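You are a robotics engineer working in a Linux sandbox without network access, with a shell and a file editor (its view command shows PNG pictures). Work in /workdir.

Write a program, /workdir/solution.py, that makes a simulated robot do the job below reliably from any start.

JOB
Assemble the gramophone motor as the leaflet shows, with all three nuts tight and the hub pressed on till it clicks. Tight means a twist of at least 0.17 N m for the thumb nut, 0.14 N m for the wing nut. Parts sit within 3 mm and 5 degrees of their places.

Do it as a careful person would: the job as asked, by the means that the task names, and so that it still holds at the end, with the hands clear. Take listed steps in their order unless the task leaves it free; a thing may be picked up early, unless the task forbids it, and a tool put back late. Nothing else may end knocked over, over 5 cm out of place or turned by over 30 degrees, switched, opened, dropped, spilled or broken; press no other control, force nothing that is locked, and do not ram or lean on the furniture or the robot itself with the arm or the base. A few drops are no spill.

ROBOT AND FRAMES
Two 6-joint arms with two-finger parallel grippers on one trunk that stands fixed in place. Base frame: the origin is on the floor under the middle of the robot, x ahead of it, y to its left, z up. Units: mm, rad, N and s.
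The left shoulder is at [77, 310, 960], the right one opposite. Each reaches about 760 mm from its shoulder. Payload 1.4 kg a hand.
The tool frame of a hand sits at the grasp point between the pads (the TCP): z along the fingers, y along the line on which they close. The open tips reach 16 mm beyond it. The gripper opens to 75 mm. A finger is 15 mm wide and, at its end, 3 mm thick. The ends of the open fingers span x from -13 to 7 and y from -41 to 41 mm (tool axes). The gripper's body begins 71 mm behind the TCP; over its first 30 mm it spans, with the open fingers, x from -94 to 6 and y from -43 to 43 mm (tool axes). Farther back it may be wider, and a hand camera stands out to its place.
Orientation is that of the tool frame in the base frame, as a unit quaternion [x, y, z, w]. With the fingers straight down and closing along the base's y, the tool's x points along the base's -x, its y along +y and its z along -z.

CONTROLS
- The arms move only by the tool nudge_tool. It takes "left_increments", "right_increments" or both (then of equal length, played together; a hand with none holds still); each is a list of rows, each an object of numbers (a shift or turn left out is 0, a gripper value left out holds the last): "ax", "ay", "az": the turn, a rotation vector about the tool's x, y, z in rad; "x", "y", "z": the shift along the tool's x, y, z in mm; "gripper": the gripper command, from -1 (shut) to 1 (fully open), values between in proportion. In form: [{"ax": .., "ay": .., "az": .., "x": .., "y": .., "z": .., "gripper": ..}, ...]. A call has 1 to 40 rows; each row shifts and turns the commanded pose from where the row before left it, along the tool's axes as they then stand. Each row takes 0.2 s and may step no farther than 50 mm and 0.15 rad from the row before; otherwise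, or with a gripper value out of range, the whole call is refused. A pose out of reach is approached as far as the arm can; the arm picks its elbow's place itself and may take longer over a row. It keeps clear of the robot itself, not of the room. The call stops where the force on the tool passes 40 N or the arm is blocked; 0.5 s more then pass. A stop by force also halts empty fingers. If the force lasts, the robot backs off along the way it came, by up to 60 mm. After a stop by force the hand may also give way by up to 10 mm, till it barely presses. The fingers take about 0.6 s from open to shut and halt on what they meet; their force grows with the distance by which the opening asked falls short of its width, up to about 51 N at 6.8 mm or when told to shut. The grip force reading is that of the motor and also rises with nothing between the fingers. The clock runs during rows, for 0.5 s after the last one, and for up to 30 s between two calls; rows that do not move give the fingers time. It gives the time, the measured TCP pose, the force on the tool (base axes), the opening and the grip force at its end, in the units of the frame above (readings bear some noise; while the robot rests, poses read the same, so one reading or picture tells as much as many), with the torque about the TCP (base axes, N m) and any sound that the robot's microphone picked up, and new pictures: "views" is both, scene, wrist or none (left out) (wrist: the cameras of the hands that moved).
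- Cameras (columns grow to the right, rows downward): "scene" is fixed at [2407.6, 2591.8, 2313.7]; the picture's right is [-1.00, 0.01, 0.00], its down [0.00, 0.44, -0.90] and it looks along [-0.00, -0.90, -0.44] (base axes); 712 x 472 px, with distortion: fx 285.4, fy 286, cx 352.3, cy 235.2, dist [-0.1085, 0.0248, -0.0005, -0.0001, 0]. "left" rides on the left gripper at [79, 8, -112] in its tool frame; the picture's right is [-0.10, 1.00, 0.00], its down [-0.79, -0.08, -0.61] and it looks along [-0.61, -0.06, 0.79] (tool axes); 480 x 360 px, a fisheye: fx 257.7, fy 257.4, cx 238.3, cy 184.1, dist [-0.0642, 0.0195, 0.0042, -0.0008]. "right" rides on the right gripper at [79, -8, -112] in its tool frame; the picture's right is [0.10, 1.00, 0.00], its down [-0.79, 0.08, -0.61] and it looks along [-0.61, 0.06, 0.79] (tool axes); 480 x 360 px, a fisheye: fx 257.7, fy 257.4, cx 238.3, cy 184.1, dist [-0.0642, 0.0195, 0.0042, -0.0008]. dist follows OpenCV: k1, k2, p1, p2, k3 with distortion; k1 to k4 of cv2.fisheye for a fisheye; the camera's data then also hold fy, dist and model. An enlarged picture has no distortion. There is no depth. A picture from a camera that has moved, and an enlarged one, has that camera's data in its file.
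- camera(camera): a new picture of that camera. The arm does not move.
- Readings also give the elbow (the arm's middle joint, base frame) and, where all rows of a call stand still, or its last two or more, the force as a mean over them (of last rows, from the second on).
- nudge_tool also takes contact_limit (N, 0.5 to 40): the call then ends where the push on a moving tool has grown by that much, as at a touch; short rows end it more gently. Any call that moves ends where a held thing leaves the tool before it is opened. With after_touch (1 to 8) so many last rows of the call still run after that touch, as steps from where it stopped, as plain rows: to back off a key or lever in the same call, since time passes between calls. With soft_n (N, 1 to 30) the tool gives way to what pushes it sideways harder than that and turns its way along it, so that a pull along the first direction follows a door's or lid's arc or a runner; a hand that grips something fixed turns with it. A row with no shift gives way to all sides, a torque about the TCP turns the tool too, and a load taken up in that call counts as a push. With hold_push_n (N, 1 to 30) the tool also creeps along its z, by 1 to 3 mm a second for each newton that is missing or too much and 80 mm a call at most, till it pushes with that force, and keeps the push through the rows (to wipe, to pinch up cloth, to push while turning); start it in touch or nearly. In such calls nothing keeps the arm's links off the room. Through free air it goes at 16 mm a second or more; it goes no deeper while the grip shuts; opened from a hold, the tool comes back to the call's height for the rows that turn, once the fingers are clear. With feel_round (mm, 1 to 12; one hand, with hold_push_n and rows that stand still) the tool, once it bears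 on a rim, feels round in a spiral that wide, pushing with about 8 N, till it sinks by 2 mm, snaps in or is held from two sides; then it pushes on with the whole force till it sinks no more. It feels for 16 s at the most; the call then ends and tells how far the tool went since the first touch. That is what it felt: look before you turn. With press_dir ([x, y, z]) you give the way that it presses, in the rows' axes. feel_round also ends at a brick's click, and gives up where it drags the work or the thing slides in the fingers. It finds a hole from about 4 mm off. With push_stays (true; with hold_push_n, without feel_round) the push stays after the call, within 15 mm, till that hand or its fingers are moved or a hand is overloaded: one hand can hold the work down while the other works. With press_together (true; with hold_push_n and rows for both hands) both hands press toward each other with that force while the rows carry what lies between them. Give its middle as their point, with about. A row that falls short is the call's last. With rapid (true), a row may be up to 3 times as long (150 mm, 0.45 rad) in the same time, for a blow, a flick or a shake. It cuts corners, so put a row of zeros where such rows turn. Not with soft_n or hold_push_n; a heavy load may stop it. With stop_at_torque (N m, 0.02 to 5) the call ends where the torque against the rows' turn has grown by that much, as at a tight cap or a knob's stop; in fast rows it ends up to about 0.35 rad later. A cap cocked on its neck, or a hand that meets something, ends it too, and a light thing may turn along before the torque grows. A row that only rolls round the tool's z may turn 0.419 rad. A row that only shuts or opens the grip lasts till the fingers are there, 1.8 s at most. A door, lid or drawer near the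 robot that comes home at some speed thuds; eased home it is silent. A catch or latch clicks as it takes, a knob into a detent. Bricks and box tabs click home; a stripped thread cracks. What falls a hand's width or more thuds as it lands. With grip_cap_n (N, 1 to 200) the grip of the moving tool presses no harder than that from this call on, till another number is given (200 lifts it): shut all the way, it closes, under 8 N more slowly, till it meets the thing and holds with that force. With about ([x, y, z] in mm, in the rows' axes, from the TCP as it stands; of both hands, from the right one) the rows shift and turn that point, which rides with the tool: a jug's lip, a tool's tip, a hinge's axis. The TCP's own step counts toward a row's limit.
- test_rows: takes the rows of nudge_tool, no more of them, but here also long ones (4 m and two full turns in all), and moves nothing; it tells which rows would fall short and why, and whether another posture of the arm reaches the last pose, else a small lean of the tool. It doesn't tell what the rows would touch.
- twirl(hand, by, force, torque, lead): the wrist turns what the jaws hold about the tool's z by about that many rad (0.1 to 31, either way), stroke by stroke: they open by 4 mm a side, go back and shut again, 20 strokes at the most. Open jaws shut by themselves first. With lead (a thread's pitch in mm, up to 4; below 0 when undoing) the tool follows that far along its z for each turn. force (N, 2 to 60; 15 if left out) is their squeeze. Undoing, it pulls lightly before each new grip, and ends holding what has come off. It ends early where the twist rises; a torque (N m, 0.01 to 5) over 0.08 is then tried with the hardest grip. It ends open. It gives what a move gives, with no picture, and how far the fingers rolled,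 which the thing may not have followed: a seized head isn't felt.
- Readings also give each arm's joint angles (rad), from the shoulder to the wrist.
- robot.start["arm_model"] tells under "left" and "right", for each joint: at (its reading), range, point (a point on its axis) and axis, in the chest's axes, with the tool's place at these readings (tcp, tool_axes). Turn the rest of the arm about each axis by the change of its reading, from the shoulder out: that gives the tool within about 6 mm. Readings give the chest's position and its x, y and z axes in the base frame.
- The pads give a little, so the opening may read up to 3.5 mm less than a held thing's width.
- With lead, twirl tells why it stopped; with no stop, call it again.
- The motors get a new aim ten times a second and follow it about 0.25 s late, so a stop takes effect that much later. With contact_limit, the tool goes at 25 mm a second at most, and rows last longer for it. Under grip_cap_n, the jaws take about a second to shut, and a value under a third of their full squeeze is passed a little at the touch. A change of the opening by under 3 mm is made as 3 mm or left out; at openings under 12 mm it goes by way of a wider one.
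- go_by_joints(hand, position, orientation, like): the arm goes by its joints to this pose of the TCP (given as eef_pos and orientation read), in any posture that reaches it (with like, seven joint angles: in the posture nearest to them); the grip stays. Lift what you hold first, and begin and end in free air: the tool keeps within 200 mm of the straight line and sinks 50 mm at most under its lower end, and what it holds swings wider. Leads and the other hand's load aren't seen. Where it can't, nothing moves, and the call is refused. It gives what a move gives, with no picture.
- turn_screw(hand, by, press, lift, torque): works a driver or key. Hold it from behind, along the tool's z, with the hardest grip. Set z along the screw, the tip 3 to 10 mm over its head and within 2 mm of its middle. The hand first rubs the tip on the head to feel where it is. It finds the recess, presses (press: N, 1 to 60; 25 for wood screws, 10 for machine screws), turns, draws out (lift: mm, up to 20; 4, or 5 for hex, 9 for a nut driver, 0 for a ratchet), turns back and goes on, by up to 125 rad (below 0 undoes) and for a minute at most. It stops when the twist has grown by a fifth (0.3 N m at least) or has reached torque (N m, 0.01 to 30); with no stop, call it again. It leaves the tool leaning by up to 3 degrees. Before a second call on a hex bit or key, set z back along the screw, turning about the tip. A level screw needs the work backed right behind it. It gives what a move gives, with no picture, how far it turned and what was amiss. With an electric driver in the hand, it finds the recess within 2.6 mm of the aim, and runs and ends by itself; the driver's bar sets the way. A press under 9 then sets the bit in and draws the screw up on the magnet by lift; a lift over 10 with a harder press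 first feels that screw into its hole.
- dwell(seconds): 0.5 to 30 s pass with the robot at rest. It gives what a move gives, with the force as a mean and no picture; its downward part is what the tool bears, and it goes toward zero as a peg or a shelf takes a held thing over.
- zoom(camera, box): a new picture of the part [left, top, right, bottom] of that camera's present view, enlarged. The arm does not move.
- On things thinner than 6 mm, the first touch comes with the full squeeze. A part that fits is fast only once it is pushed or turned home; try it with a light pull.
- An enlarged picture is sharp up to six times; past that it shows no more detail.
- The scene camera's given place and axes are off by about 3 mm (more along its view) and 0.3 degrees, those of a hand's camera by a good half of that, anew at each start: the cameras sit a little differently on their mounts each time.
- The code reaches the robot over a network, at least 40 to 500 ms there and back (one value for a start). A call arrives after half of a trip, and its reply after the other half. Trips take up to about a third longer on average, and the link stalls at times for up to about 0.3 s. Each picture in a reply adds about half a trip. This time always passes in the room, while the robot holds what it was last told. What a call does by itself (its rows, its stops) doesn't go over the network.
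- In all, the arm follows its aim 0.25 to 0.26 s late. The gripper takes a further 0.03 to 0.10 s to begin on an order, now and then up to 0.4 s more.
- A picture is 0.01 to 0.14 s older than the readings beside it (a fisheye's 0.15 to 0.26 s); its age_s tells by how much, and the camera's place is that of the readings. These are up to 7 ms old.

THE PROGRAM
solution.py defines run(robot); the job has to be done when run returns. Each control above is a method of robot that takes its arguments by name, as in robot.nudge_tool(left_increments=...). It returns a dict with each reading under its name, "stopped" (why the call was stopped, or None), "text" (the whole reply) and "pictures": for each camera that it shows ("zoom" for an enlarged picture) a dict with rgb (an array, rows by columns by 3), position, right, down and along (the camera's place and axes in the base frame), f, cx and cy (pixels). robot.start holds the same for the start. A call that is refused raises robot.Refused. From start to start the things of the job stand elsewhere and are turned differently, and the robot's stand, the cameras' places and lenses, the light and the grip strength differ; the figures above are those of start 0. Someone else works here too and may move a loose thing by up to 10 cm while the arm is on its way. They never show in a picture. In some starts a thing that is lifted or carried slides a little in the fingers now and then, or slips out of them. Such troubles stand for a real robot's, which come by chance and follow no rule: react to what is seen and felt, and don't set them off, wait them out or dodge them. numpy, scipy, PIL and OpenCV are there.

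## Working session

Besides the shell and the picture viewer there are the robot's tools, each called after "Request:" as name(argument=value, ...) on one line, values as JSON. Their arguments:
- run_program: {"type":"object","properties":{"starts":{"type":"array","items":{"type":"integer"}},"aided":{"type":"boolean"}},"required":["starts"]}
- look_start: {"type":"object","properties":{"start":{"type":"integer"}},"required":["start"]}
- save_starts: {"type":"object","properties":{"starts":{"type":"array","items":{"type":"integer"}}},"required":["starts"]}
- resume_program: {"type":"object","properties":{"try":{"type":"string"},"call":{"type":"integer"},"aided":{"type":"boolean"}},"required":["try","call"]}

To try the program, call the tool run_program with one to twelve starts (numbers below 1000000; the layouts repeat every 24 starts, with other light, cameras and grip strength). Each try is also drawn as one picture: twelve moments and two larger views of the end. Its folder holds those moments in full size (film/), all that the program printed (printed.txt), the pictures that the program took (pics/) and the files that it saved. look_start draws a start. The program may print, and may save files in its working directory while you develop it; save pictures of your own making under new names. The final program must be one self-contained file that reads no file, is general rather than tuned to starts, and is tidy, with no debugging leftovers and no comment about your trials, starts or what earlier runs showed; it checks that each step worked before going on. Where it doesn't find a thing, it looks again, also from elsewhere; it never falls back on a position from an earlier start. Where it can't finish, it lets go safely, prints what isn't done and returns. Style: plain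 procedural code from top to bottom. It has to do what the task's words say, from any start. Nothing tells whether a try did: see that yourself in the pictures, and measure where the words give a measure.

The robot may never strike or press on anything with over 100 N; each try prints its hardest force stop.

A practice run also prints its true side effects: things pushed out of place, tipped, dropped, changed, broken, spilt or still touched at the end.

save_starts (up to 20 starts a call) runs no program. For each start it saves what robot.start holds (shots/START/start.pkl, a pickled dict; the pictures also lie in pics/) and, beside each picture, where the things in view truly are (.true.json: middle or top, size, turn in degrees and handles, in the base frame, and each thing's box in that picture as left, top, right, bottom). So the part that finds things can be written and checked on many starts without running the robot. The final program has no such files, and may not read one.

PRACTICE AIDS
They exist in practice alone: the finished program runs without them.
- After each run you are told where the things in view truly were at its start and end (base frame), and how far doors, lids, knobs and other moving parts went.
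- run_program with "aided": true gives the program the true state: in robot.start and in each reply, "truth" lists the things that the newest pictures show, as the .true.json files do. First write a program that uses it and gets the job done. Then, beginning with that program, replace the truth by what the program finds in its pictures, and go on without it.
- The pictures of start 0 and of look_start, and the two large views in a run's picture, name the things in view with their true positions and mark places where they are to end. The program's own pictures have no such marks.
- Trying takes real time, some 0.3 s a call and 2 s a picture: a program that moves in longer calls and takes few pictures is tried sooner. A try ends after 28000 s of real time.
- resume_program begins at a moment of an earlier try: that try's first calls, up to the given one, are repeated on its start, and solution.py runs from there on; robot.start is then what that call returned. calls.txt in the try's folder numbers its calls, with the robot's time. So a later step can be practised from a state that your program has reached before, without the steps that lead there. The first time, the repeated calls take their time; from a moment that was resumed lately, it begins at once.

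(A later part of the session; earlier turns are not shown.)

```bash
cd /workdir && cat src/30_vision.py src/50_survey.py
```

```text
# ---------------------------------------------------------------- fitting solids to pictures

def make_view(rgb, f, centre, camera):
    """A pinhole picture with its colour gradients; camera is the camera's pose."""
    smooth = cv2.GaussianBlur(rgb.astype(np.float32), (0, 0), 1.0)
    gradient = np.dstack([cv2.Sobel(smooth, -1, dx, 1 - dx, scale=0.125) for dx in (1, 0)])
    faint = 1.5 + 2.5 * np.median(np.linalg.norm(gradient, axis=2))
    return SimpleNamespace(rgb=rgb, smooth=smooth, gx=gradient[..., :3].copy(), gy=gradient[..., 3:].copy(),
                           faint=faint, f=f, centre=np.array(centre, float), camera=camera, blockers=[])


def project(view, points):
    q = apply(inv(view.camera), points)
    return view.f * q[..., :2] / np.maximum(q[..., 2:], 1.0) + view.centre


def ray_through(view, pixel):
    return unit(view.camera[:3, :3] @ np.r_[(np.asarray(pixel) - view.centre) / view.f, 1])


def pixel_size(view, point):
    return np.linalg.norm(point - view.camera[:3, 3]) / view.f


def in_sight(view, points, blockers=()):
    pixels = project(view, points)
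    seen = ((pixels > 3) & (pixels < np.array(view.rgb.shape[1::-1]) - 4)).all(1)
    seen &= apply(inv(view.camera), points)[:, 2] > 20
    for m, T in list(view.blockers) + list(blockers):
        back, i = inv(T), np.flatnonzero(seen)
        seen[i] = ~hidden(m, apply(back, view.camera[:3, 3]), apply(back, points[i]))
    return seen


def own_outline(m, eye, spacing):
    """The edge samples of a solid that show from the eye, with round flanks moved to their limbs."""
    edges = m.edges[::max(1, int(spacing / SAMPLE))].copy()
    rays = eye - edges[:, POINT]
    faces = ((rays * edges[:, FACE_A]).sum(1) > 0).astype(int) + ((rays * edges[:, FACE_B]).sum(1) > 0)
    edges[:, CREASE] = np.where(edges[:, LIMB] != 0, 1, np.choose(faces, [0, 1, edges[:, CREASE]]))
    edges, rays = edges[edges[:, CREASE] > 0], rays[edges[:, CREASE] > 0] * [1, 1, 0]
    radius, far = edges[:, LIMB:LIMB + 1], np.linalg.norm(rays, axis=1)[:, None] + 1e-9
    sine = np.minimum(abs(radius) / far, 1)
    edges[:, POINT] += (np.cross(UP, rays) * radius * np.sqrt(1 - sine ** 2) + rays * abs(radius) * sine) / far
    edges = edges[sine[:, 0] < 1]
    return edges[~hidden(m, eye, edges[:, POINT])]


def outline(view, m, T, blockers=(), spacing=3.0):
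    """The visible edge samples of a solid at pose T, about spacing pixels apart."""
    size = pixel_size(view, apply(T, m.edges[::20, POINT].mean(0)))
    edges = own_outline(m, apply(inv(T), view.camera[:3, 3]), spacing * size)
    return edges[in_sight(view, apply(T, edges[:, POINT]), blockers)]


def in_picture(view, edges, T):
    """Pixels and normals of edge samples, and how a shift in space moves each along its normal."""
    M = inv(view.camera) @ T
    q, along = apply(M, edges[:, POINT]), edges[:, ALONG] @ M[:3, :3].T
    tangent = along[:, :2] * q[:, 2:] - q[:, :2] * along[:, 2:]
    normals = unit(tangent[:, ::-1] * [-1, 1])
    slope = np.c_[normals, -(normals * q[:, :2]).sum(1) / q[:, 2]] * view.f / q[:, 2:]
    return view.f * q[:, :2] / q[:, 2:] + view.centre, normals, slope @ view.camera[:3, :3].T


def nearest_edges(view, pixels, normals, brighter, width):
    """For each sample the offset along its normal to the best edge within about width pixels, and
    how clear that edge is, from 0 to 1."""
    reach = int(np.ceil(2.5 * width)) + 1
    steps = np.arange(-reach, reach + 1)
    line = pixels[:, None] + steps[:, None] * normals[:, None]
    grids = [(line + k * normals[:, None, ::-1] * [-1, 1]).astype(np.float32) for k in (-1.0, 1.0)]
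    gx, gy = (sum(cv2.remap(g, grid, None, cv2.INTER_LINEAR) for grid in grids) / 2 for g in (view.gx, view.gy))
    across = gx * normals[:, None, :1] + gy * normals[:, None, 1:]
    power = (across ** 2).sum(2)
    clear = power / (power + view.faint ** 2) * (power / ((gx ** 2 + gy ** 2).sum(2) + 1e-6)) ** 4
    clear *= np.where(across.sum(2) * brighter[:, None] < 0, 0.1, 1)
    size = np.sqrt(power)
    a, b, c = size[:, :-2], size[:, 1:-1], size[:, 2:]
    peak = (b > a) & (b >= c)
    offsets = steps[1:-1] + peak * 0.5 * (a - c) / np.minimum(a - 2 * b + c, -1e-6)
    clear = peak * clear[:, 1:-1] * np.exp(-0.5 * (offsets / width) ** 2)
    best = np.arange(len(clear)), clear.argmax(1)
    return offsets[best], clear[best]


def matches(view, edges, T, width):
    pixels, normals, slope = in_picture(view, edges, T)
    brighter = (slope * (edges[:, BRIGHT] @ T[:3, :3].T)).sum(1)
    return (slope, *nearest_edges(view, pixels, normals, brighter, width))


def fit(views, m, T, spread, pivot=None, blockers=(), search=2.0, prior=None):
    """Moves a solid from pose T onto the edges in the pictures, looking about search mm far. spread
    tells how far its shift and its turn about the pivot may be expected to lie from the prior."""
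    prior = T if prior is None else prior
    middle = apply(prior, corners_of(m).mean(0))
    pivot = middle if pivot is None else np.asarray(pivot, float)
    belief = np.diag(1 / np.square(spread, dtype=float))
    reaches = search * np.array([1, 1, 0.7, 0.5, 0.35, 0.2, 0.1, 0.1])
    for i, reach in enumerate(reaches):
        if i in (0, 2, 5):
            shown = [outline(view, m, T, blockers) for view in views]
        info, pull, found, total = np.zeros((6, 6)), np.zeros(6), 0.0, 0.0
        for view, edges in zip(views, shown):
            if len(edges) == 0:
                continue
            width = np.clip(reach / pixel_size(view, middle), 1.2, 14) if i < 7 else 1.3
            slope, offsets, clear = matches(view, edges, T, width)
            J = np.c_[slope, np.cross(apply(T, edges[:, POINT]) - pivot, slope)]
            weights = clear * edges[:, CREASE] / (width + 0.5) ** 2
            info += J.T @ (J * weights[:, None])
            pull += J.T @ (weights * offsets)
            found, total = found + clear @ edges[:, CREASE], total + edges[:, CREASE].sum()
        step = np.linalg.solve(info + belief, pull - belief @ untwist(T @ inv(prior), pivot))
        T = twist(step, pivot) @ T
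    return SimpleNamespace(pose=T, score=found / (total + 10), found=found, total=total, info=info, pivot=pivot)


def thorough_fit(views, m, T, spread, steps, **options):
    """A fit that is begun again from each of the steps away, as like edges side by side can mislead it."""
    options = {'prior': T, **options}
    best = fit(views, m, T, spread, **options)
    for step in steps:
        for way in (1, -1):
            other = fit(views, m, pose(p=way * np.asarray(step)) @ best.pose, spread, **options)
            if other.score > best.score + 0.005:
                best = other
                break
    return best


def edge_maps(view, shrink):
    """How well an edge of each of twelve directions fits near each pixel of the shrunk picture."""
    small = cv2.resize(view.smooth, None, fx=1 / shrink, fy=1 / shrink, interpolation=cv2.INTER_AREA)
    gx, gy = (cv2.Sobel(small, -1, dx, 1 - dx, scale=0.125) for dx in (1, 0))
    whole = (gx ** 2 + gy ** 2).sum(2) + 1e-6
    faint = 5 + 3 * np.sqrt(np.median(whole))
    maps = []
    for angle in np.arange(12) * np.pi / 12:
        power = ((gx * float(np.cos(angle)) + gy * float(np.sin(angle))) ** 2).sum(2)
        clear = power / (power + faint ** 2) * (power / whole) ** 4
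        maps.append(cv2.GaussianBlur(cv2.dilate(clear, np.ones((3, 3))), (0, 0), 0.8))
    return np.array(maps, np.float32)


def sweep(view, m, poses, reach, grain, blockers=()):
    """Slides the solid over the picture, up to reach mm from each of the poses, in steps of about
    grain mm. Gives the best place for each pose, the best of them first."""
    middle = apply(poses[0], corners_of(m).mean(0))
    size = pixel_size(view, middle)
    shrink = max(1, int(round(grain / size)))
    span = int(reach / size / shrink) + 1
    maps = np.pad(edge_maps(view, shrink), ((0, 0), (span, span + 1), (span, span + 1)))
    windows = np.lib.stride_tricks.sliding_window_view(maps, (2 * span + 1,) * 2, axis=(1, 2))
    results = []
    for T in poses:
        edges = outline(view, m, T, blockers, spacing=2.5 * shrink)
        pixels, normals, _ = in_picture(view, edges, T)
        u, v = np.round((pixels.T + 0.5) / shrink - 0.5).astype(int)
        direction = np.round(np.arctan2(normals[:, 1], normals[:, 0]) * 12 / np.pi).astype(int) % 12
        scores = windows[direction, v, u].sum(0) / (len(edges) + 10)
        best = np.unravel_index(scores.argmax(), scores.shape)
        here = project(view, middle)
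        there = here + (np.array(best[::-1]) - span) * shrink
        turn = rotvec(turn_onto(ray_through(view, here), ray_through(view, there)))
        results.append((scores.max(), twist(np.r_[0, 0, 0, turn], view.camera[:3, 3]) @ T))
    return [T for _, T in sorted(results, key=lambda result: -result[0])]


# ---------------------------------------------------------------- getting to know the bench

def assembly():
    """The bed with what has been built on it."""
    return joined([(thing.solid, thing.pose) for thing in job.things.values() if thing.fixed])


def best_fit(views, m, poses, spread, **options):
    return max((fit(views, m, T, spread, **options) for T in poses), key=lambda result: result.score)


def fit_fingers(hand):
    """Finds how the camera sits on the hand, from where it sees the open fingers."""
    view = in_tool_frame(look(hand, apply(tool_pose(hand), (0, 0, -4)), 135))
    view.blockers = []
    outlines, eye = make_finger_outlines(gap_of(hand)), view.camera[:3, 3]
    result = fit([view], outlines, sweep(view, outlines, [np.eye(4)], 7, 0.5)[0], (2, 2, 2, 0.003, 0.003, 0.003),
                 pivot=eye, search=1.5, prior=np.eye(4))
    if result.score > 0.5:
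        job.mounts[hand] = inv(result.pose) @ job.mounts[hand]
    return result.score > 0.5


def sight_bed(hand, doubt):
    """Looks at the bed from where the hand is; doubt is how many mm it may seem to be off."""
    bed, middle = assembly(), np.array([0.0, 0.0, 30.0])
    view = look(hand, middle, 270 + doubt)
    eye, turn = view.camera[:3, 3], doubt / 400
    guesses = [twist(np.r_[unit(middle - eye) * depth, 0, 0, yaw], middle)
               for depth in np.linspace(-1, 1, 3) * doubt / 3 for yaw in np.linspace(-turn, turn, 5)]
    result = best_fit([view], bed, sweep(view, bed, guesses, doubt + 3, 1.2)[:3], (20, 20, 20, 0.1, 0.1, 0.1),
                      pivot=middle, search=2.5)
    result = fit([view], bed, result.pose, (20, 20, 20, 0.1, 0.1, 0.1), pivot=middle, search=1.5)
    if result.score > 0.45:
        note_sight(view, result, rounds=3)
    return result.score > 0.45


def find_bed(hand):
    """Looks over the bench from one place after another till the bed is seen."""
    bed, side = assembly(), HANDS[hand]
    for x, y, yaw in ((380, 90, -0.3), (360, -10, -0.5), (380, 220, 0), (300, 90, 0), (420, 130, -1.2)):
        glide(hand, [job.bases[hand] @ pose(downward(yaw * side, 0.15), (x, y * side, 990))], gap=FULL_GAP)
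        view = wide_look(hand)
        ahead = view.tool[:3, 3] * [1, 1, 0] + [60, 0, 0]
        guesses = [pose(p=ahead + [0, across, height]) @ spin(yaw)
                   for across in (-130, 0, 130) for height in (-20, 0, 20) for yaw in np.arange(-16, 17, 4) * DEG]
        found = [sweep(view, bed, guesses[i:i + 27], 130, 2.0)[:3] for i in (0, 27, 54)]
        result = best_fit([view], bed, sum(found, []), (20, 20, 20, 0.08, 0.08, 0.08), search=5)
        if result.score > 0.35:
            before = list(job.sights), job.errors
            note_sight(view, result, rounds=4)
            if sight_bed(hand, 12) and fit_fingers(hand):
                return
            job.sights, job.errors = before
            update_estimate(0)
    raise Stuck('the motor bed was not found')


def viewpoint(hand, target, yaw, lean, distance):
    """The pose from which the camera sees the target, distance mm away and just short of the fingertips."""
    R = downward(yaw, lean)
    mount = mount_of(hand)
    return pose(R, target - R @ (mount[:3, 3] + distance * unit([0, 0, 38] - mount[:3, 3])))


def bearing(hand, point):
    x, y, _ = point - apply(job.bases[hand], shoulder(hand))
    return np.arctan2(y, x)


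def calibrate(hand):
    """Looks at the bed with the wrist turned many ways, to learn the arm's errors."""
    for other in HANDS:
        if other != hand:
            park(other)
    find_bed(hand)
    middle, side, seen = np.array([0.0, 0.0, 30.0]), HANDS[hand], 0
    for turn, lean, distance, doubt in ((50, 20, 330, 40), (90, 10, 320, 30), (45, 45, 300, 20), (0, 0, 310, 15),
                                        (-10, 40, 280, 12), (-55, 25, 290, 12), (-90, 15, 300, 12)):
        travel(hand, viewpoint(hand, middle, bearing(hand, middle) + turn * side * DEG, lean * DEG, distance))
        seen += sight_bed(hand, doubt)
    if seen < 4:
        raise Stuck(f'the {hand} camera does not show the bed well enough')


def begin(robot):
    job.robot, job.held = robot, None
    note_reading(robot.start)
    job.aims = dict(job.read_poses)
    job.mounts = {hand: inv(job.aims[hand]) @ camera_pose(robot.start['pictures'][hand]) for hand in HANDS}
    job.lenses = {hand: dict(robot.start['pictures'][hand], rgb=None, mount=job.mounts[hand]) for hand in HANDS}
    job.parked = {hand: False for hand in HANDS}
    job.first_guess, job.errors, job.sights = shift(-450, 0, -750), np.zeros(54), []
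    update_estimate(0)
    job.things = {'bed': SimpleNamespace(solid=make_bed(), pose=np.eye(4), fixed=True),
                  'surroundings': SimpleNamespace(solid=make_surroundings(), pose=np.eye(4), fixed=False)}
```

```bash
cd /workdir && cat src/40_arm.py
```

```text
# ---------------------------------------------------------------- the hands

FULL_GAP = 75.0
FINGER = [(16, -6.5, 3), (-12, -32, 8), (-40, -67, 20), (-48, -88, 24), (-57, -88, 26)]   # z, back x, thickness
FINGER_FRONT, TIP = 6.0, 16.0
STIFFNESS = np.array([80e3, 80e3, 80e3, 10e3, 10e3, 10e3])     # of the joints, N mm per rad


class Stuck(Exception):
    """The job cannot be carried on."""


def finger_slice(z, back, thickness, gap, side):
    return oblong(back, FINGER_FRONT, side * gap / 2, side * (gap / 2 + thickness), z)


def make_hand(gap):
    """The hand as its own camera sees it, in the tool's frame; its edges are the fingers' outlines."""
    m = solid()
    for side in (1, -1):
        slices = [finger_slice(z, back - 1, thickness + 1.5, gap - 0.6, side) for z, back, thickness in FINGER]
        add_hull(m, 'dark', np.vstack(slices[:2]))
        add_hull(m, 'dark', np.vstack(slices[1:]))
    add_hull(m, 'dark', np.vstack([oblong(-94, 8, -70, 70, z) for z in (-56, -200)]))
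    return m


def make_finger_outlines(gap):
    m = solid()
    inner = [(6, 0.3, 16), (-6.5, 0.3, 16), (-32, 1.5, -12), (-50, 3.4, -28.6)]
    outer = [(6, 3.0, 15), (6, 8.0, -12), (6, 13.6, -25), (6, 19.75, -40)]
    for side in (1, -1):
        for line, way in ((inner, -side), (outer, side)):
            points = (np.array(line) + [0, gap / 2, 0]) * [1, side, 1]
            m.lumps.append((points, 'dark'))
                add_line(m, a, b, (1, 0, 0), (1, 0, 0), bright=(0, way, 0))
    return m


def box_skin(low, high, spacing):
    axes = [np.linspace(a, b, int(np.ceil((b - a) / spacing)) + 1) for a, b in zip(low, high)]
    points = np.stack(np.meshgrid(*axes), -1).reshape(-1, 3)
    return points[((points == low) | (points == high)).any(1)]


@lru_cache(maxsize=200)
def hand_points(gap):
    """Points all over the hand, in the tool's frame."""
    z, back, thickness = np.array(FINGER)[::-1].T
    points = []
    for level in np.r_[16:-12:-2.0, -12:-58:-4.0]:
        corners = finger_slice(level, np.interp(level, z, back), np.interp(level, z, thickness), gap, 1)
        for a, b in zip(corners, np.roll(corners, -1, 0)):
            points.append(np.linspace(a, b, int(np.linalg.norm(b - a) / 3.5) + 1, endpoint=False))
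    half_width = max(48, gap / 2 + 26)
    body = box_skin((-94, -half_width, -102), (8, half_width, -60), 6.5)
    camera = apply(pose(rot([0, -0.66, 0]), (87, 0, -122)), box_skin((-14, -22, -14), (14, 22, 14), 6.5))
    strut = box_skin((8, -12, -138), (75, 12, -120), 8)
    wrist = box_skin((-80, -36, -230), (-8, 36, -110), 18)
    fingers = np.vstack(points)
    return np.vstack([fingers, fingers * [1, -1, 1], body[body[:, 2] > -102], camera, strut, wrist])


def note_reading(reply):
    job.reading = reply
    job.read_poses = {hand: pose(forward(hand, np.delete(reply[hand + '_joint angles'], 2))[:3, :3],
                                 reply[hand + '_eef_pos']) for hand in HANDS}


def reading_joints(hand):
    return backward(hand, job.read_poses[hand])


def gap_of(hand):
    return job.reading[hand + '_finger_gap']


def camera_pose(picture):
    u, _, vt = np.linalg.svd(np.array([picture['right'], picture['down'], picture['along']], float).T)
    return pose(u @ vt, picture['position'])


# ---------------------------------------------------------------- where the hands truly are
# The motors' readings are off by degrees. Every sight of the bed goes into one estimate of the
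# robot's place and, for each arm, of its joints' offsets and sag, its shoulder and its camera.

OFFSET, SAG, SHOULDER, MOUNT = slice(0, 6), slice(6, 12), slice(12, 18), slice(18, 24)
BASE_SPREAD = np.r_[200, 200, 50, 0.04, 0.04, 0.3]
ARM_SPREAD = np.r_[0.015, 0.02, 0.02, 0.04, 0.04, 0.05, 1e-4, 0.01, 0.01, 0.01, 0.01, 1e-4,
                   1.5, 1.5, 1.5, 0.003, 0.003, 0.003, 0.4, 0.4, 0.4, 0.004, 0.004, 0.004]
ARM_SHARE = {'left': np.r_[0:6, 6:30], 'right': np.r_[0:6, 30:54]}
SIGHT_NOISE = np.diag(np.square([0.6, 0.6, 0.6, 0.002, 0.002, 0.004]))


def joint_errors(q, errors):
    a, b, c = q[1], q[1] + q[2] - ELBOW_BEND, q[1] + q[2] + q[3]
    levers = np.array([0, np.sin(a) + np.sin(b) - 1, np.sin(b) - 1, np.sin(c), np.cos(c) * np.cos(q[4]), 0])
    return errors[OFFSET] + errors[SAG] * levers


def arm_base(hand, x):
    """The frame of an arm's readings in the bed's frame."""
    return twist(x[:6]) @ job.first_guess @ twist(x[6:][SHOULDER], shoulder(hand))


def true_pose(hand, q, x):
    return arm_base(hand, x) @ forward(hand, q + joint_errors(q, x[6:]))


def true_camera(hand, q, x):
    return true_pose(hand, q, x) @ twist(x[6:][MOUNT]) @ job.mounts[hand]


def estimate(hand):
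    return job.errors[ARM_SHARE[hand]]


def tool_pose(hand):
    return true_pose(hand, reading_joints(hand), estimate(hand))


def mount_of(hand):
    return twist(estimate(hand)[6:][MOUNT]) @ job.mounts[hand]


def joints_for(hand, T):
    """The joint readings at which the tool is truly at T."""
    q, errors = backward(hand, inv(job.bases[hand]) @ T), estimate(hand)[6:]
    return q - joint_errors(q - errors[OFFSET], errors)


def room_in_joints(q):
    """How far the joints are from their limits; a nearly straight elbow counts as a limit."""
    return min((q - JOINT_LOW).min(), (JOINT_HIGH - q).min(), (q[2] - ELBOW_BEND - 0.2) / 3)


def update_estimate(rounds):
    belief = 1 / np.r_[BASE_SPREAD, ARM_SPREAD, ARM_SPREAD] ** 2
    for _ in range(rounds):
        info, pull = np.diag(belief), -belief * job.errors
        for hand, q, camera, pivot, weight in job.sights:
            x = estimate(hand)
            miss = untwist(true_camera(hand, q, x) @ inv(camera), pivot)
            J = np.array([untwist(true_camera(hand, q, x + dx) @ inv(camera), pivot) - miss
                          for dx in 1e-5 * np.eye(len(x))]).T / 1e-5
            weight = weight / max(1.0, np.sqrt(miss @ weight @ miss) / 4)
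            info[np.ix_(ARM_SHARE[hand], ARM_SHARE[hand])] += J.T @ weight @ J
            pull[ARM_SHARE[hand]] -= J.T @ weight @ miss
        job.errors = job.errors + np.linalg.solve(info, pull)
    job.bases = {hand: arm_base(hand, estimate(hand)) for hand in HANDS}


def note_sight(view, bed_fit, rounds=1):
    """Takes in where a picture showed the bed."""
    weight = np.linalg.inv(np.linalg.inv(bed_fit.info / 10 + 1e-6 * np.eye(6)) + SIGHT_NOISE)
    back = inv(bed_fit.pose)
    job.sights.append((view.hand, view.joints, back @ view.camera, apply(back, bed_fit.pivot), weight))
    update_estimate(rounds)


# ---------------------------------------------------------------- pictures

def hand_view(hand, picture, rgb, f, centre):
    job.read_poses[hand] = camera_pose(picture) @ inv(job.lenses[hand]['mount'])
    view = make_view(rgb, f, centre, tool_pose(hand) @ mount_of(hand))
    view.hand, view.joints, view.tool = hand, reading_joints(hand), tool_pose(hand)
    view.blockers = [(make_hand(gap_of(hand)), view.tool)]
    return view


def in_tool_frame(view):
    back = inv(view.tool)
    return SimpleNamespace(**{**vars(view), 'camera': back @ view.camera,
                              'blockers': [(m, back @ T) for m, T in view.blockers]})


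def fisheye_pixels(hand, directions):
    lens = job.lenses[hand]
    off_axis = np.hypot(directions[..., 0], directions[..., 1]) + 1e-9
    angle = np.arctan2(off_axis, directions[..., 2])
    bent = angle * np.polyval([*lens['dist'][3::-1], 1], angle ** 2)
    return (bent / off_axis)[..., None] * directions[..., :2] * lens['f'] + [lens['cx'], lens['cy']]


def wide_look(hand):
    """The whole picture of a hand's camera, straightened."""
    picture = job.robot.camera(camera=hand)['pictures'][hand]
    f, centre = 330.0, (560.0, 300.0)
    u, v = np.meshgrid(np.arange(1120.0), np.arange(520.0))
    source = fisheye_pixels(hand, np.dstack([u - centre[0], v - centre[1], np.full(u.shape, f)]))
    rgb = cv2.remap(picture['rgb'], source.astype(np.float32), None, cv2.INTER_CUBIC, borderMode=cv2.BORDER_REPLICATE)
    return hand_view(hand, picture, rgb, f, centre)


def look(hand, point, width):
    """An enlarged picture, about width mm across, around a point."""
    target = apply(inv(tool_pose(hand) @ mount_of(hand)), point)
    half = np.clip(130 * width / np.linalg.norm(target), 35, 150)
    u, v = np.clip(fisheye_pixels(hand, target), half, np.array([480, 360]) - half)
    box = [int(round(edge)) for edge in (u - half, v - half, u + half, v + half)]
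    picture = job.robot.zoom(camera=hand, box=box)['pictures']['zoom']
    return hand_view(hand, picture, picture['rgb'], picture['f'], (picture['cx'], picture['cy']))


# ---------------------------------------------------------------- keeping clear of things

CELL, CORNER, CELLS = 1.5, np.array([-330.0, -750.0]), (570, 1000)


def cells_of(points):
    return np.clip(np.round((points[..., :2] - CORNER) / CELL).astype(int), 0, np.array(CELLS) - 1)


def standing_things(without=()):
    """All things whose place is known, as (solid, pose)."""
    return [(thing.solid, thing.pose) for name, thing in job.things.items()
            if thing.pose is not None and name not in without]


def relief(things, margin):
    """A map of how high the things rise, widened by the margin."""
    heights = np.full(CELLS, TABLE_TOP, np.float32)
    lumps = [apply(T, corners) for m, T in things for corners, _ in m.lumps]
    for corners in sorted(lumps, key=lambda corners: corners[:, 2].max()):
        rim = cv2.convexHull(np.round((corners[:, 1::-1] - CORNER[::-1]) / CELL * 8).astype(np.int32))
        cv2.fillConvexPoly(heights, rim, float(corners[:, 2].max()), cv2.LINE_8, 3)
    size = 2 * int(round(margin / CELL)) + 1
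    return cv2.dilate(heights, cv2.getStructuringElement(cv2.MORPH_ELLIPSE, (size, size)))


def clearance(heights, points):
    i, j = cells_of(points).T
    return (points[:, 2] - heights[i, j]).min()


def near_trunk(hand, points):
    x, y, _ = apply(inv(job.bases[hand]), points).T
    return ((x < 170) & (abs(y) < 240)).any()


# ---------------------------------------------------------------- moving

def row_between(A, B):
    step = untwist(inv(A) @ B)
    return dict(zip(('x', 'y', 'z', 'ax', 'ay', 'az'), map(float, step)))


def blend(A, B, share):
    turn = rotvec(A[:3, :3].T @ B[:3, :3])
    return pose(A[:3, :3] @ rot(share * turn), A[:3, 3] + share * (B[:3, 3] - A[:3, 3]))


def paced(poses, stride):
    """Poses along a path, at most stride mm and a row's turn apart, closer at both ends."""
    steps = np.array([untwist(inv(A) @ B) for A, B in zip(poses, poses[1:])])
    lengths = np.maximum(np.linalg.norm(steps[:, :3], axis=1) / stride, np.linalg.norm(steps[:, 3:], axis=1) / 0.145)
    marks = np.r_[0, np.cumsum(lengths + 1e-9)]
    count = int(np.ceil(marks[-1] + 1))
    paces = np.ones(count)
    paces[[0, -1]] = 0.5
    places = np.interp(np.cumsum(paces) / paces.sum() * marks[-1], marks, np.arange(len(marks)))
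    starts = np.minimum(places.astype(int), len(poses) - 2)
    return [blend(poses[i], poses[i + 1], place - i) for i, place in zip(starts, places)]


def send(hand, aims, gap=None, **options):
    """Leads the commanded pose through the aims, in the robot's frame. Gives why it stopped, or None."""
    aims = [within_limits(hand, A) for A in aims]
    for first in range(0, len(aims), 40):
        batch = [job.aims[hand]] + aims[first:first + 40]
        rows = [row_between(A, B) for A, B in zip(batch, batch[1:])]
        if gap is not None:
            rows[0]['gripper'] = float(np.clip(2 * gap / FULL_GAP - 1, -1, 1))
        note_reading(job.robot.nudge_tool(**{hand + '_increments': rows}, **options))
        job.aims[hand] = batch[-1]
        if job.reading['stopped']:
            job.aims[hand] = job.read_poses[hand]
            return job.reading['stopped']
    return None


def aim_for(hand, T, push=0.0):
    """The command under which the soft arm, with what it holds, rests at T and pushes down so hard."""
    q, point = joints_for(hand, T), np.array([0, 0, TIP])
    if job.held is not None and job.held.hand == hand:
        thing = job.things[job.held.name]
        point, push = middle_of(thing.solid, job.held.pose), push - thing.weight
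    heights = np.array([apply(forward(hand, q + dq), point)[2] for dq in np.vstack([np.zeros(6), 1e-5 * np.eye(6)])])
    return forward(hand, q - push * (heights[1:] - heights[0]) / 1e-5 / STIFFNESS)


def glide(hand, poses, stride=45.0, gap=None, push=0.0, **options):
    """Takes the tool along straight lines through poses in the bed's frame; at the last it pushes down."""
    aims = [aim_for(hand, T) for T in poses] + ([aim_for(hand, poses[-1], push)] if push else [])
    return send(hand, paced([job.aims[hand]] + aims, stride), gap, **options)


def miss_of(hand, goal):
    """The shift and the turn that would take the tool to the goal."""
    T = tool_pose(hand)
    return untwist(goal @ inv(T), T[:3, 3])


def steps_between(A, B, stride):
    step = untwist(inv(A) @ B)
    count = int(np.ceil(np.linalg.norm(step[:3]) / stride + np.linalg.norm(step[3:]) / 0.1))
    return [blend(A, B, (i + 1) / count) for i in range(count)]


def steer(hand, goal, drop=0.0, push=0.0, stride=4.0, gain=0.65, **options):
    """Makes up for most of the way that the tool lies off the goal, and lowers it by drop on top.
    Then it pushes down harder than before by push."""
    R, A = job.bases[hand][:3, :3].T, job.aims[hand]
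    step = gain * miss_of(hand, goal) - np.r_[drop * UP, 0, 0, 0]
    B = twist(np.r_[R @ step[:3], R @ step[3:]], A[:3, 3]) @ A
    C = aim_for(hand, goal, push) @ inv(aim_for(hand, goal)) @ B
    return send(hand, steps_between(A, B, stride) + (steps_between(B, C, stride) if push else []), **options)


def level_with(hand, goal):
    """The goal at the tool's present height."""
    return shift(0, 0, -miss_of(hand, goal)[2]) @ goal


def set_gap(hand, gap, **options):
    send(hand, [job.aims[hand]], gap, **options)


def drawn_in(hand, T):
    """The pose, moved toward the shoulder till the arm reaches it, and turned as the wrist allows."""
    inward = unit((apply(job.bases[hand], shoulder(hand)) - T[:3, 3]) * [1, 1, 0])
    for _ in range(50):
        q = joints_for(hand, T)
        if room_in_joints(q) > 0.01:
            break
        if q[2] < ELBOW_BEND + 0.25:
            T = pose(p=5 * inward) @ T
        else:
            T = pose(true_pose(hand, np.clip(q, JOINT_LOW + 0.04, JOINT_HIGH - 0.04), estimate(hand))[:3, :3], T[:3, 3])
    return T


def route(hand, start, goal, points, heights, headroom=18.0):
    """Poses from start to goal: even in the joints, and arched over whatever stands between."""
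    q0, q1 = joints_for(hand, start), joints_for(hand, drawn_in(hand, goal))
    count = int(max(np.linalg.norm(goal[:3, 3] - start[:3, 3]) / 15, abs(q1 - q0).max() / 0.1)) + 2
    poses = [true_pose(hand, q, estimate(hand)) for q in np.linspace(q0, q1, count)]
    for _ in range(3):
        levels = np.array([T[2, 3] + max(0, headroom - clearance(heights, apply(T, points))) for T in poses])
        arch = np.minimum(np.maximum.accumulate(levels), np.maximum.accumulate(levels[::-1])[::-1])
        arch = np.max([level - 12 * abs(np.arange(count) - i) for i, level in enumerate(arch)], axis=0)
        poses = [drawn_in(hand, shift(0, 0, level - T[2, 3]) @ T) for T, level in zip(poses, arch)]
    return poses + [drawn_in(hand, goal)]


def carried_points(hand):
    points = hand_points(gap_of(hand))
    if job.held is not None and job.held.hand == hand:
        skin = job.things[job.held.name].solid.edges[::6, POINT]
        points = np.vstack([points, apply(job.held.pose, skin), apply(job.held.pose, corners_of(job.things[job.held.name].solid))])
    return points


def travel(hand, goal, gap=None):
    """Takes the hand over all things to a pose, after getting the other hand out of the way."""
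    for other in HANDS:
        if other != hand and not job.parked[other]:
            park(other)
    job.parked[hand] = False
    points = np.vstack([carried_points(hand), hand_points(gap_of(hand) if gap is None else gap)])
    poses = route(hand, tool_pose(hand), goal, points, relief(standing_things(), 15))
    glide(hand, poses, 45.0 if job.held is None else 30.0, gap)
    if np.linalg.norm(miss_of(hand, poses[-1])[:3]) > 12:
        job.aims[hand] = aim_for(hand, tool_pose(hand))
        glide(hand, poses[-1:], 20.0, gap)


def park(hand):
    job.parked[hand] = True
    goal = job.bases[hand] @ pose(downward(0, 0), (260, 420 * HANDS[hand], 990))
    glide(hand, route(hand, tool_pose(hand), goal, carried_points(hand), relief(standing_things(), 15)))
```

```bash
cd /workdir && cat src/60_grips.py src/70_handling.py
```

```text
# ---------------------------------------------------------------- the parts, and how they can be held

ANY_TURN = np.arange(24) * np.pi / 12
LEAN_STEP, LEAN_STEPS = 5 * DEG, 72
ON_FOOT, ON_TOP, ON_FLANK = (0, 0, -1), (0, 0, 1), (1, 0, 0)


def part(m, weight, seat, rise, grips, rests=(ON_FOOT,), turns=ANY_TURN):
    """seat is where it belongs and rise how far above that it meets its post. A grip is (centre,
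    facing, width, how far the tips reach past the centre). rests are the sides that it may be set
    down on, and turns are those that leave it the same."""
    return SimpleNamespace(solid=m, pose=None, fixed=False, weight=weight, seat=seat, rise=rise,
                           grips=grips, rests=rests, turns=turns)


def round_grip(level, width, bite):
    return [((0, 0, level), 0, width, bite)]


def flat_grip(centre, facing, width, bite):
    return [(centre, facing, width, bite), (centre, facing + np.pi, width, bite)]


def make_parts():
    """The parts in the leaflet's order."""
    pillar, nut, rolling = round_grip(46, 16, 14), round_grip(9, 23.4, 6), (ON_FOOT, ON_FLANK)
    return {
        'barrel': part(make_barrel(), 3.6, shift(0, ARBOR, WASHER_TOP), 87, round_grip(24, 58, 8)),
        'spindle': part(make_spindle(), 0.5, shift(0, BUSH, PLATE_TOP), 20, round_grip(74, 6.9, 14), rests=()),
        'second wheel': part(make_second_wheel(), 1.4, shift(0, WHEEL_POST, WASHER_TOP), 67, round_grip(50, 17.7, 6)),
        'governor': part(make_governor(), 0.6, shift(0, GOVERNOR_POST, WASHER_TOP), 67, round_grip(54, 32, 9), rests=()),
        'brake': part(make_brake(), 0.4, shift(BRAKE_X, np.mean(BRAKE_PINS), PLATE_TOP), 9,
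                      flat_grip((0.5, 0, 46), 0, 13.6, 12), turns=[0]),
        'left pillar': part(make_pillar(), 0.6, shift(0, STUD, PLATE_TOP), 87, pillar),
        'right pillar': part(make_pillar(), 0.6, shift(0, -STUD, PLATE_TOP), 87, pillar),
        'bridge': part(make_bridge(), 2.0, shift(0, 0, BRIDGE_LEVEL), 28,
                       flat_grip((0, 0, 4), np.pi / 2, 40, 7), turns=[0]),
        'left thumb nut': part(make_thumb_nut(), 0.3, shift(0, STUD, BRIDGE_TOP), 17, nut, rolling),
        'right thumb nut': part(make_thumb_nut(), 0.3, shift(0, -STUD, BRIDGE_TOP), 17, nut, rolling),
        'pawl': part(make_pawl(), 0.1, shift(*PAWL_PIN, BRIDGE_TOP) @ spin(167 * DEG), 11,
                     flat_grip((1, 0, 6), 0, 10.9, 4) + flat_grip((7.5, 0, 5), np.pi / 2, 26, 4),
                     (ON_FOOT, (0.15, -1, 0), (0.13, 1, 0)), turns=[0]),
        'ratchet': part(make_ratchet(), 0.4, shift(0, ARBOR, BRIDGE_TOP), 19, round_grip(5, 37.5, 4), rolling),
        'wing nut': part(make_wing_nut(), 0.2, shift(0, ARBOR, BRIDGE_TOP + 8), 11,
                         flat_grip((0, 0, 15), 0, 43, 9), rolling, turns=[0, np.pi]),
        'hub': part(make_hub(), 0.8, shift(0, BUSH, 94), 12, round_grip(17, 48, 7), rolling),
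    }


def grip_pose(grip, lean, bite):
    """The tool's pose in the part's frame; lean counts in steps."""
    return pose(downward(grip[1], lean * LEAN_STEP), grip[0]) @ shift(0, 0, bite - TIP)


def touches(m, points, margin):
    x, y, radius, z0, z1 = m.rods.T
    inside = ((np.hypot(points[:, :1] - x, points[:, 1:2] - y) < radius + margin)
              & (points[:, 2:] > z0 - margin) & (points[:, 2:] < z1 + margin)).any()
    return inside or any(((points @ planes[:, :3].T + planes[:, 3]) < margin).all(1).any() for planes in m.hulls)


@lru_cache(maxsize=None)
def own_grips(name):
    """The (grip, lean) in which the hand keeps clear of the part itself, with the tool's pose."""
    thing = job.things[name]
    every = [(number, lean, grip_pose(grip, lean, grip[3])) for number, grip in enumerate(thing.grips)
             for lean in range(LEAN_STEPS)]
    return [(number, lean, G) for number, lean, G in every
            if not touches(thing.solid, apply(G, hand_points(thing.grips[number][2] + 3)), 0.5)]


def reliefs(name):
    """The relief of all but one part: with a narrow margin, and with a comfortable one."""
    return [relief(standing_things([name]), margin) for margin in (2, 7)]


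def headroom(T, points, heights):
    """How high the hand is over the things; only its tips may come close."""
    return clearance(heights, apply(T, points) - np.outer(np.clip((TIP - 4 - points[:, 2]) / 4, 0, 4), UP))


def strain(hand, T, rise, weight):
    """How awkward it is for the arm to carry a weight up and down from a pose; infinite if it cannot."""
    low = joints_for(hand, T)
    if room_in_joints(low) < 0.03:
        return np.inf
    high = joints_for(hand, shift(0, 0, rise) @ T)
    room = min(room_in_joints(low), room_in_joints(high), JOINT_HIGH[3] - high[3] - 0.02 * weight)
    if room < 0.03:
        return np.inf
    return 0.08 / room + 0.15 * low[5] ** 2 + 0.5 * (low[4] - np.pi / 2) ** 2


def ways_to_hold(name, poses, rise, slack, maps):
    """For each (hand, grip, lean), the easiest way to hold the part at one of the poses, with the
    fingers slack mm wider than it."""
    thing, ways = job.things[name], {}
    for number, lean, G in own_grips(name):
        grip = thing.grips[number]
        points = hand_points(grip[2] + slack)
        for T in poses:
            tip_slope, slant, steepness = -T[2] @ G[:, :3]
            if steepness < np.cos(62 * DEG) or abs(slant) > 0.6:
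                continue
            lift = max(0, 0.5 - headroom(T @ G, points, maps[0]))
            if lift > grip[3] * steepness + 6 * abs(tip_slope) - 2.5:
                continue
            tool = shift(0, 0, lift) @ T @ G
            crowded = np.clip(-headroom(tool, points, maps[1]) / 4, 0, 1)
            for hand in HANDS:
                cost = strain(hand, tool, rise, thing.weight) + 4 * (1 - steepness) + 0.15 * lift + crowded + number // 2
                key = hand, number, lean
                if cost < (ways[key].cost if key in ways else np.inf) and not near_trunk(hand, apply(tool, points)):
                    ways[key] = SimpleNamespace(cost=cost, pose=T, up=tool[2, :3], lift=lift, rest=None)
    return ways


def best_move(name, picks, puts):
    """The cheapest grip that suits both ends, or None."""
    shared = [key for key in picks if key in puts]
    if not shared:
        return None
    hand, number, lean = key = min(shared, key=lambda key: picks[key].cost + puts[key].cost)
    pick, put, grip = picks[key], puts[key], job.things[name].grips[number]
    away = pick.lift * pick.up + max(0, put.lift - pick.lift * pick.up @ put.up) * put.up
    return SimpleNamespace(hand=hand, cost=pick.cost + put.cost, start=pick.pose, goal=put.pose, rest=put.rest,
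                           grip=grip_pose(grip, lean, grip[3]) @ pose(p=away), centre=grip[0],
                           width=grip[2], bite=grip[3])


def same_poses(T, turns):
    return [T @ spin(turn) for turn in turns]


def seat_poses(thing):
    return same_poses(thing.seat, ANY_TURN if len(thing.turns) > 1 else [0])


def lowered(m, T, level):
    """The pose, moved up or down till the solid stands on that level."""
    return shift(0, 0, level - apply(T, corners_of(m))[:, 2].min()) @ T


def free_spots(radius, heights):
    """Roomy places on the board: one before each arm and one between them."""
    room = cv2.distanceTransform((abs(heights - BOARD_TOP) < 1).astype(np.uint8), cv2.DIST_L2, 5) * CELL - radius
    places = np.indices(CELLS).transpose(1, 2, 0) * CELL + CORNER
    spots = []
    for y in (0, 260, -260):
        worth = np.minimum(room, 45) - 0.25 * np.linalg.norm(places - apply(job.bases['left'], (370, y, 750))[:2], axis=2)
        spots.append(places[np.unravel_index(np.where(room > 6, worth, -np.inf).argmax(), CELLS)])
    return spots


def staging_poses(name, heights):
    """Poses in which the part could be set down on the way, to be gripped anew."""
    thing = job.things[name]
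    sides = [unit(side) for side in thing.rests]
    present = -thing.pose[2, :3]
    if min([angle_between(side, present) for side in sides] + [np.pi]) > 60 * DEG:
        sides.append(present)
    poses = []
    for x, y in free_spots(size_of(thing.solid) / 3, heights):
        for side in sides:
            T = pose(turn_onto(side, -UP))
            T = lowered(thing.solid, pose(p=-middle_of(thing.solid, T)) @ T, BOARD_TOP)
            headings = [0] if len(thing.turns) > 2 and abs(side[2]) > 0.99 else ANY_TURN[::2]
            poses += [shift(x, y, 0) @ spin(angle) @ T for angle in headings]
    return poses


def with_set_downs(name, puts, stops):
    """Adds to the ways of putting the part those that set it down at a stop from which it can go on.
    It may be set down a little aslant, as it then tips onto the side that is meant."""
    thing, more = job.things[name], dict(puts)
    for ways in stops:
        onward = best_move(name, ways, puts)
        for (hand, number, lean), way in ways.items() if onward else ():
            grip = thing.grips[number]
            for slant in range(-3, 4):
                key, cost = (hand, number, (lean + slant) % LEAN_STEPS), way.cost + onward.cost + 2 + 0.7 * abs(slant)
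                if key not in more or cost < more[key].cost:
                    T = way.pose @ grip_pose(grip, lean, TIP) @ inv(grip_pose(grip, lean + slant, TIP))
                    more[key] = SimpleNamespace(cost=cost, pose=T, up=way.up, lift=way.lift, rest=way.pose)
    return more


def plan_move(name):
    """The next move that brings the part nearer to its seat: straight there, or to a stop on the way."""
    thing, maps = job.things[name], reliefs(name)
    picks = ways_to_hold(name, same_poses(thing.pose, thing.turns), 45, 12, maps)
    puts = ways_to_hold(name, seat_poses(thing), thing.rise + 14, 8, maps)
    move = best_move(name, picks, puts)
    if move is None or move.cost > 5:
        stops = [ways_to_hold(name, same_poses(T, thing.turns), 45, 12, maps) for T in staging_poses(name, maps[0])]
        for _ in range(4):
            puts = with_set_downs(name, puts, stops)
        move = best_move(name, picks, puts)
    return move
# ---------------------------------------------------------------- looking at parts

def blockers_of(name):
    return standing_things([name])


def refit(hand, name, reach):
    """Looks at a part that lies within reach mm of where it was seen. Tells whether it is there."""
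    thing, blockers = job.things[name], blockers_of(name)
    view = look(hand, middle_of(thing.solid, thing.pose), size_of(thing.solid) + 2 * reach + 15)
    guess = sweep(view, thing.solid, [thing.pose], reach, 0.5, blockers)[0]
    result = fit([view], thing.solid, guess, (3, 3, 1.5, 0.01, 0.01, 0.05), blockers=blockers, search=2, prior=thing.pose)
    if result.score > 0.4:
        thing.pose = result.pose
    return result.score > 0.4


def refit_held():
    """Measures how the part sits in the fingers. Tells whether it was seen there. A picture tells
    little about its distance, so it is taken to have stayed in place unless it plainly has not."""
    held, pads = job.held, np.array([0, 0, 10.0])
    m = job.things[held.name].solid
    view = in_tool_frame(look(held.hand, middle_of(m, tool_pose(held.hand) @ held.pose), size_of(m) + 25))
    free = fit([view], m, held.pose, (3, 0.7, 3, 0.01, 0.1, 0.02), pivot=pads, search=2.5)
    firm = fit([view], m, free.pose, (0.2, 0.2, 0.2, 0.002, 0.003, 0.02), pivot=pads, search=1, prior=held.pose)
    result = firm if firm.score > free.score - 0.06 else free
    if result.score > 0.3:
        held.pose = result.pose
    return result.score > 0.3


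def bed_offset(hand, point):
    """Where the bed truly lies in the frame that the readings give, as seen around a point."""
    view = look(hand, point * [0.8, 0.7, 0.6], 220)
    held = [] if job.held is None else [(job.things[job.held.name].solid, view.tool @ job.held.pose)]
    result = thorough_fit([view], assembly(), np.eye(4), (3, 3, 3, 0.01, 0.01, 0.01), [(0, 4, 0), (4, 0, 0)],
                          pivot=point, blockers=held, search=2.5)
    return result.pose if result.score > 0.35 else np.eye(4)


# ---------------------------------------------------------------- taking and putting

def holds(hand, width):
    return -5 < gap_of(hand) - width < 3


def take(name, move):
    """Grips the part and lifts it. Tells whether that worked."""
    thing, hand = job.things[name], move.hand
    thing.pose = move.start
    travel(hand, shift(0, 0, 45) @ thing.pose @ move.grip, gap=move.width + 20)
    if not refit(hand, name, 6):
        return False
    glide(hand, [shift(0, 0, 5) @ thing.pose @ move.grip], stride=14, gap=move.width + 14)
    if not refit(hand, name, 3):
        return False
    for _ in range(4):
        steer(hand, thing.pose @ move.grip, gain=0.8)
        if (abs(miss_of(hand, thing.pose @ move.grip)[:3]) < (1.5, 1.5, max(1, move.bite / 5))).all():
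            break
    set_gap(hand, 0)
    grasp = tool_pose(hand)
    within = inv(grasp) @ thing.pose
    job.held = SimpleNamespace(hand=hand, name=name, pose=shift(0, -apply(within, move.centre)[1], 0) @ within,
                               width=move.width)
    thing.pose = None
    glide(hand, [grasp, shift(0, 0, 45) @ grasp], stride=9)
    return holds(hand, move.width)


def height_over(hand, goal):
    return -miss_of(hand, goal)[2]


def seat_goal(seat, rise):
    """The tool's pose at which the held part is on its seat, as a new picture shows it."""
    return bed_offset(job.held.hand, seat[:3, 3] + rise * UP) @ seat @ inv(job.held.pose)


def scrub(hand):
    """Rubs the held part round in a small spiral."""
    radii = np.array([2.5, 3, 3, 3.5, 3.5, 4, 4, 4.5, 4.5, 4.5, 4, 3, 2, 0])[:, None]
    send(hand, [pose(p=offset) @ job.aims[hand] for offset in radii * spokes(np.arange(14) * np.pi / 3)])


def thread_on(seat, rise):
    """Brings the held part down on its post, and feels for the hole if it bears on the rim.
    Gives the tool's pose for the seat, or None if the part did not go on."""
    held, hand = job.held, job.held.hand
    refit_held()
    steer(hand, shift(0, 0, rise + 7) @ seat_goal(seat, rise), gain=0.8)
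    goal = seat_goal(seat, rise)
    for _ in range(3):
        steer(hand, level_with(hand, goal), drop=max(height_over(hand, goal) - rise - 3, 0.5))
        if np.linalg.norm(miss_of(hand, goal)[:2]) < 0.8:
            break
    steer(hand, level_with(hand, goal), drop=max(height_over(hand, goal) - rise + 4, 3), push=1.5, stride=3)

    def sunk():
        return height_over(hand, goal) < max(rise - 5.5, 0.45 * rise)

    if not sunk():
        scrub(hand)
    if not sunk():
        ray = goal[:3, :3] @ unit(held.pose[:3, 3] - mount_of(hand)[:3, 3])
        error = np.clip((height_over(hand, goal) - rise + 0.7) / -ray[2], -4, 4) * ray
        held.pose, goal = pose(p=goal[:3, :3].T @ error) @ held.pose, pose(p=-error) @ goal
        ahead = unit(ray * [1, 1, 0])
        for offset in (0 * UP, 0 * UP, 2.5 * ahead, -2.5 * ahead):
            steer(hand, level_with(hand, pose(p=offset) @ goal), drop=0.7, gain=1)
            if not sunk():
                scrub(hand)
            if sunk():
                break
    return goal if sunk() and np.linalg.norm(miss_of(hand, goal)[:2]) < 5 else None


def wiggle(hand, point, turn):
    """Rocks the hand a little about a point, and turns it to and fro about the upright there."""
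    A, pivot = job.aims[hand], apply(job.read_poses[hand] @ inv(tool_pose(hand)), point)
    phases = np.arange(1, 9) * np.pi / 4
    send(hand, [twist(np.r_[0, 0, 0, 0.012 * out[:2], turn * out[1]], pivot) @ A for out in spokes(phases)] + [A])


def lower(goal):
    """Lowers the held part along its post till it bears. Tells how far it is then above the goal."""
    hand, round_part = job.held.hand, len(job.things[job.held.name].turns) > 2
    glide(hand, [level_with(hand, goal), goal], stride=6, push=1.5)
    for push in (3, 5, 7):
        if height_over(hand, goal) < 1.5:
            break
        send(hand, steps_between(job.aims[hand], aim_for(hand, goal, push), 4))
        if height_over(hand, goal) > 1.5:
            wiggle(hand, apply(tool_pose(hand), job.held.pose[:3, 3]), 0.1 if round_part else 0.01)
    return height_over(hand, goal)


def put(name, seat):
    """Threads the held part onto its post and lowers it to its seat."""
    thing, held, hand = job.things[name], job.held, job.held.hand
    travel(hand, shift(0, 0, thing.rise + 14) @ seat @ inv(held.pose))
    goal = thread_on(seat, thing.rise)
    return goal is not None and lower(goal) < 3


def set_down(name, T):
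    """Lowers the held part to the board, about as the pose T says."""
    held, hand = job.held, job.held.hand
    travel(hand, shift(0, 0, 25) @ T @ inv(held.pose))
    refit_held()
    goal = T @ inv(held.pose)
    goal = shift(0, 0, BOARD_TOP - apply(goal, carried_points(hand))[:, 2].min()) @ goal
    steer(hand, shift(0, 0, 5) @ goal, gain=1, stride=6)
    steer(hand, level_with(hand, goal), drop=5 - miss_of(hand, goal)[2], stride=3)


def let_go(T):
    """Opens the fingers just enough, and lifts the hand off the part, which is left at T."""
    held, job.held = job.held, None
    job.things[held.name].pose = T
    glide(held.hand, [tool_pose(held.hand)], stride=15)
    set_gap(held.hand, held.width + 9)
    glide(held.hand, [shift(0, 0, 45) @ tool_pose(held.hand)], stride=10)
```

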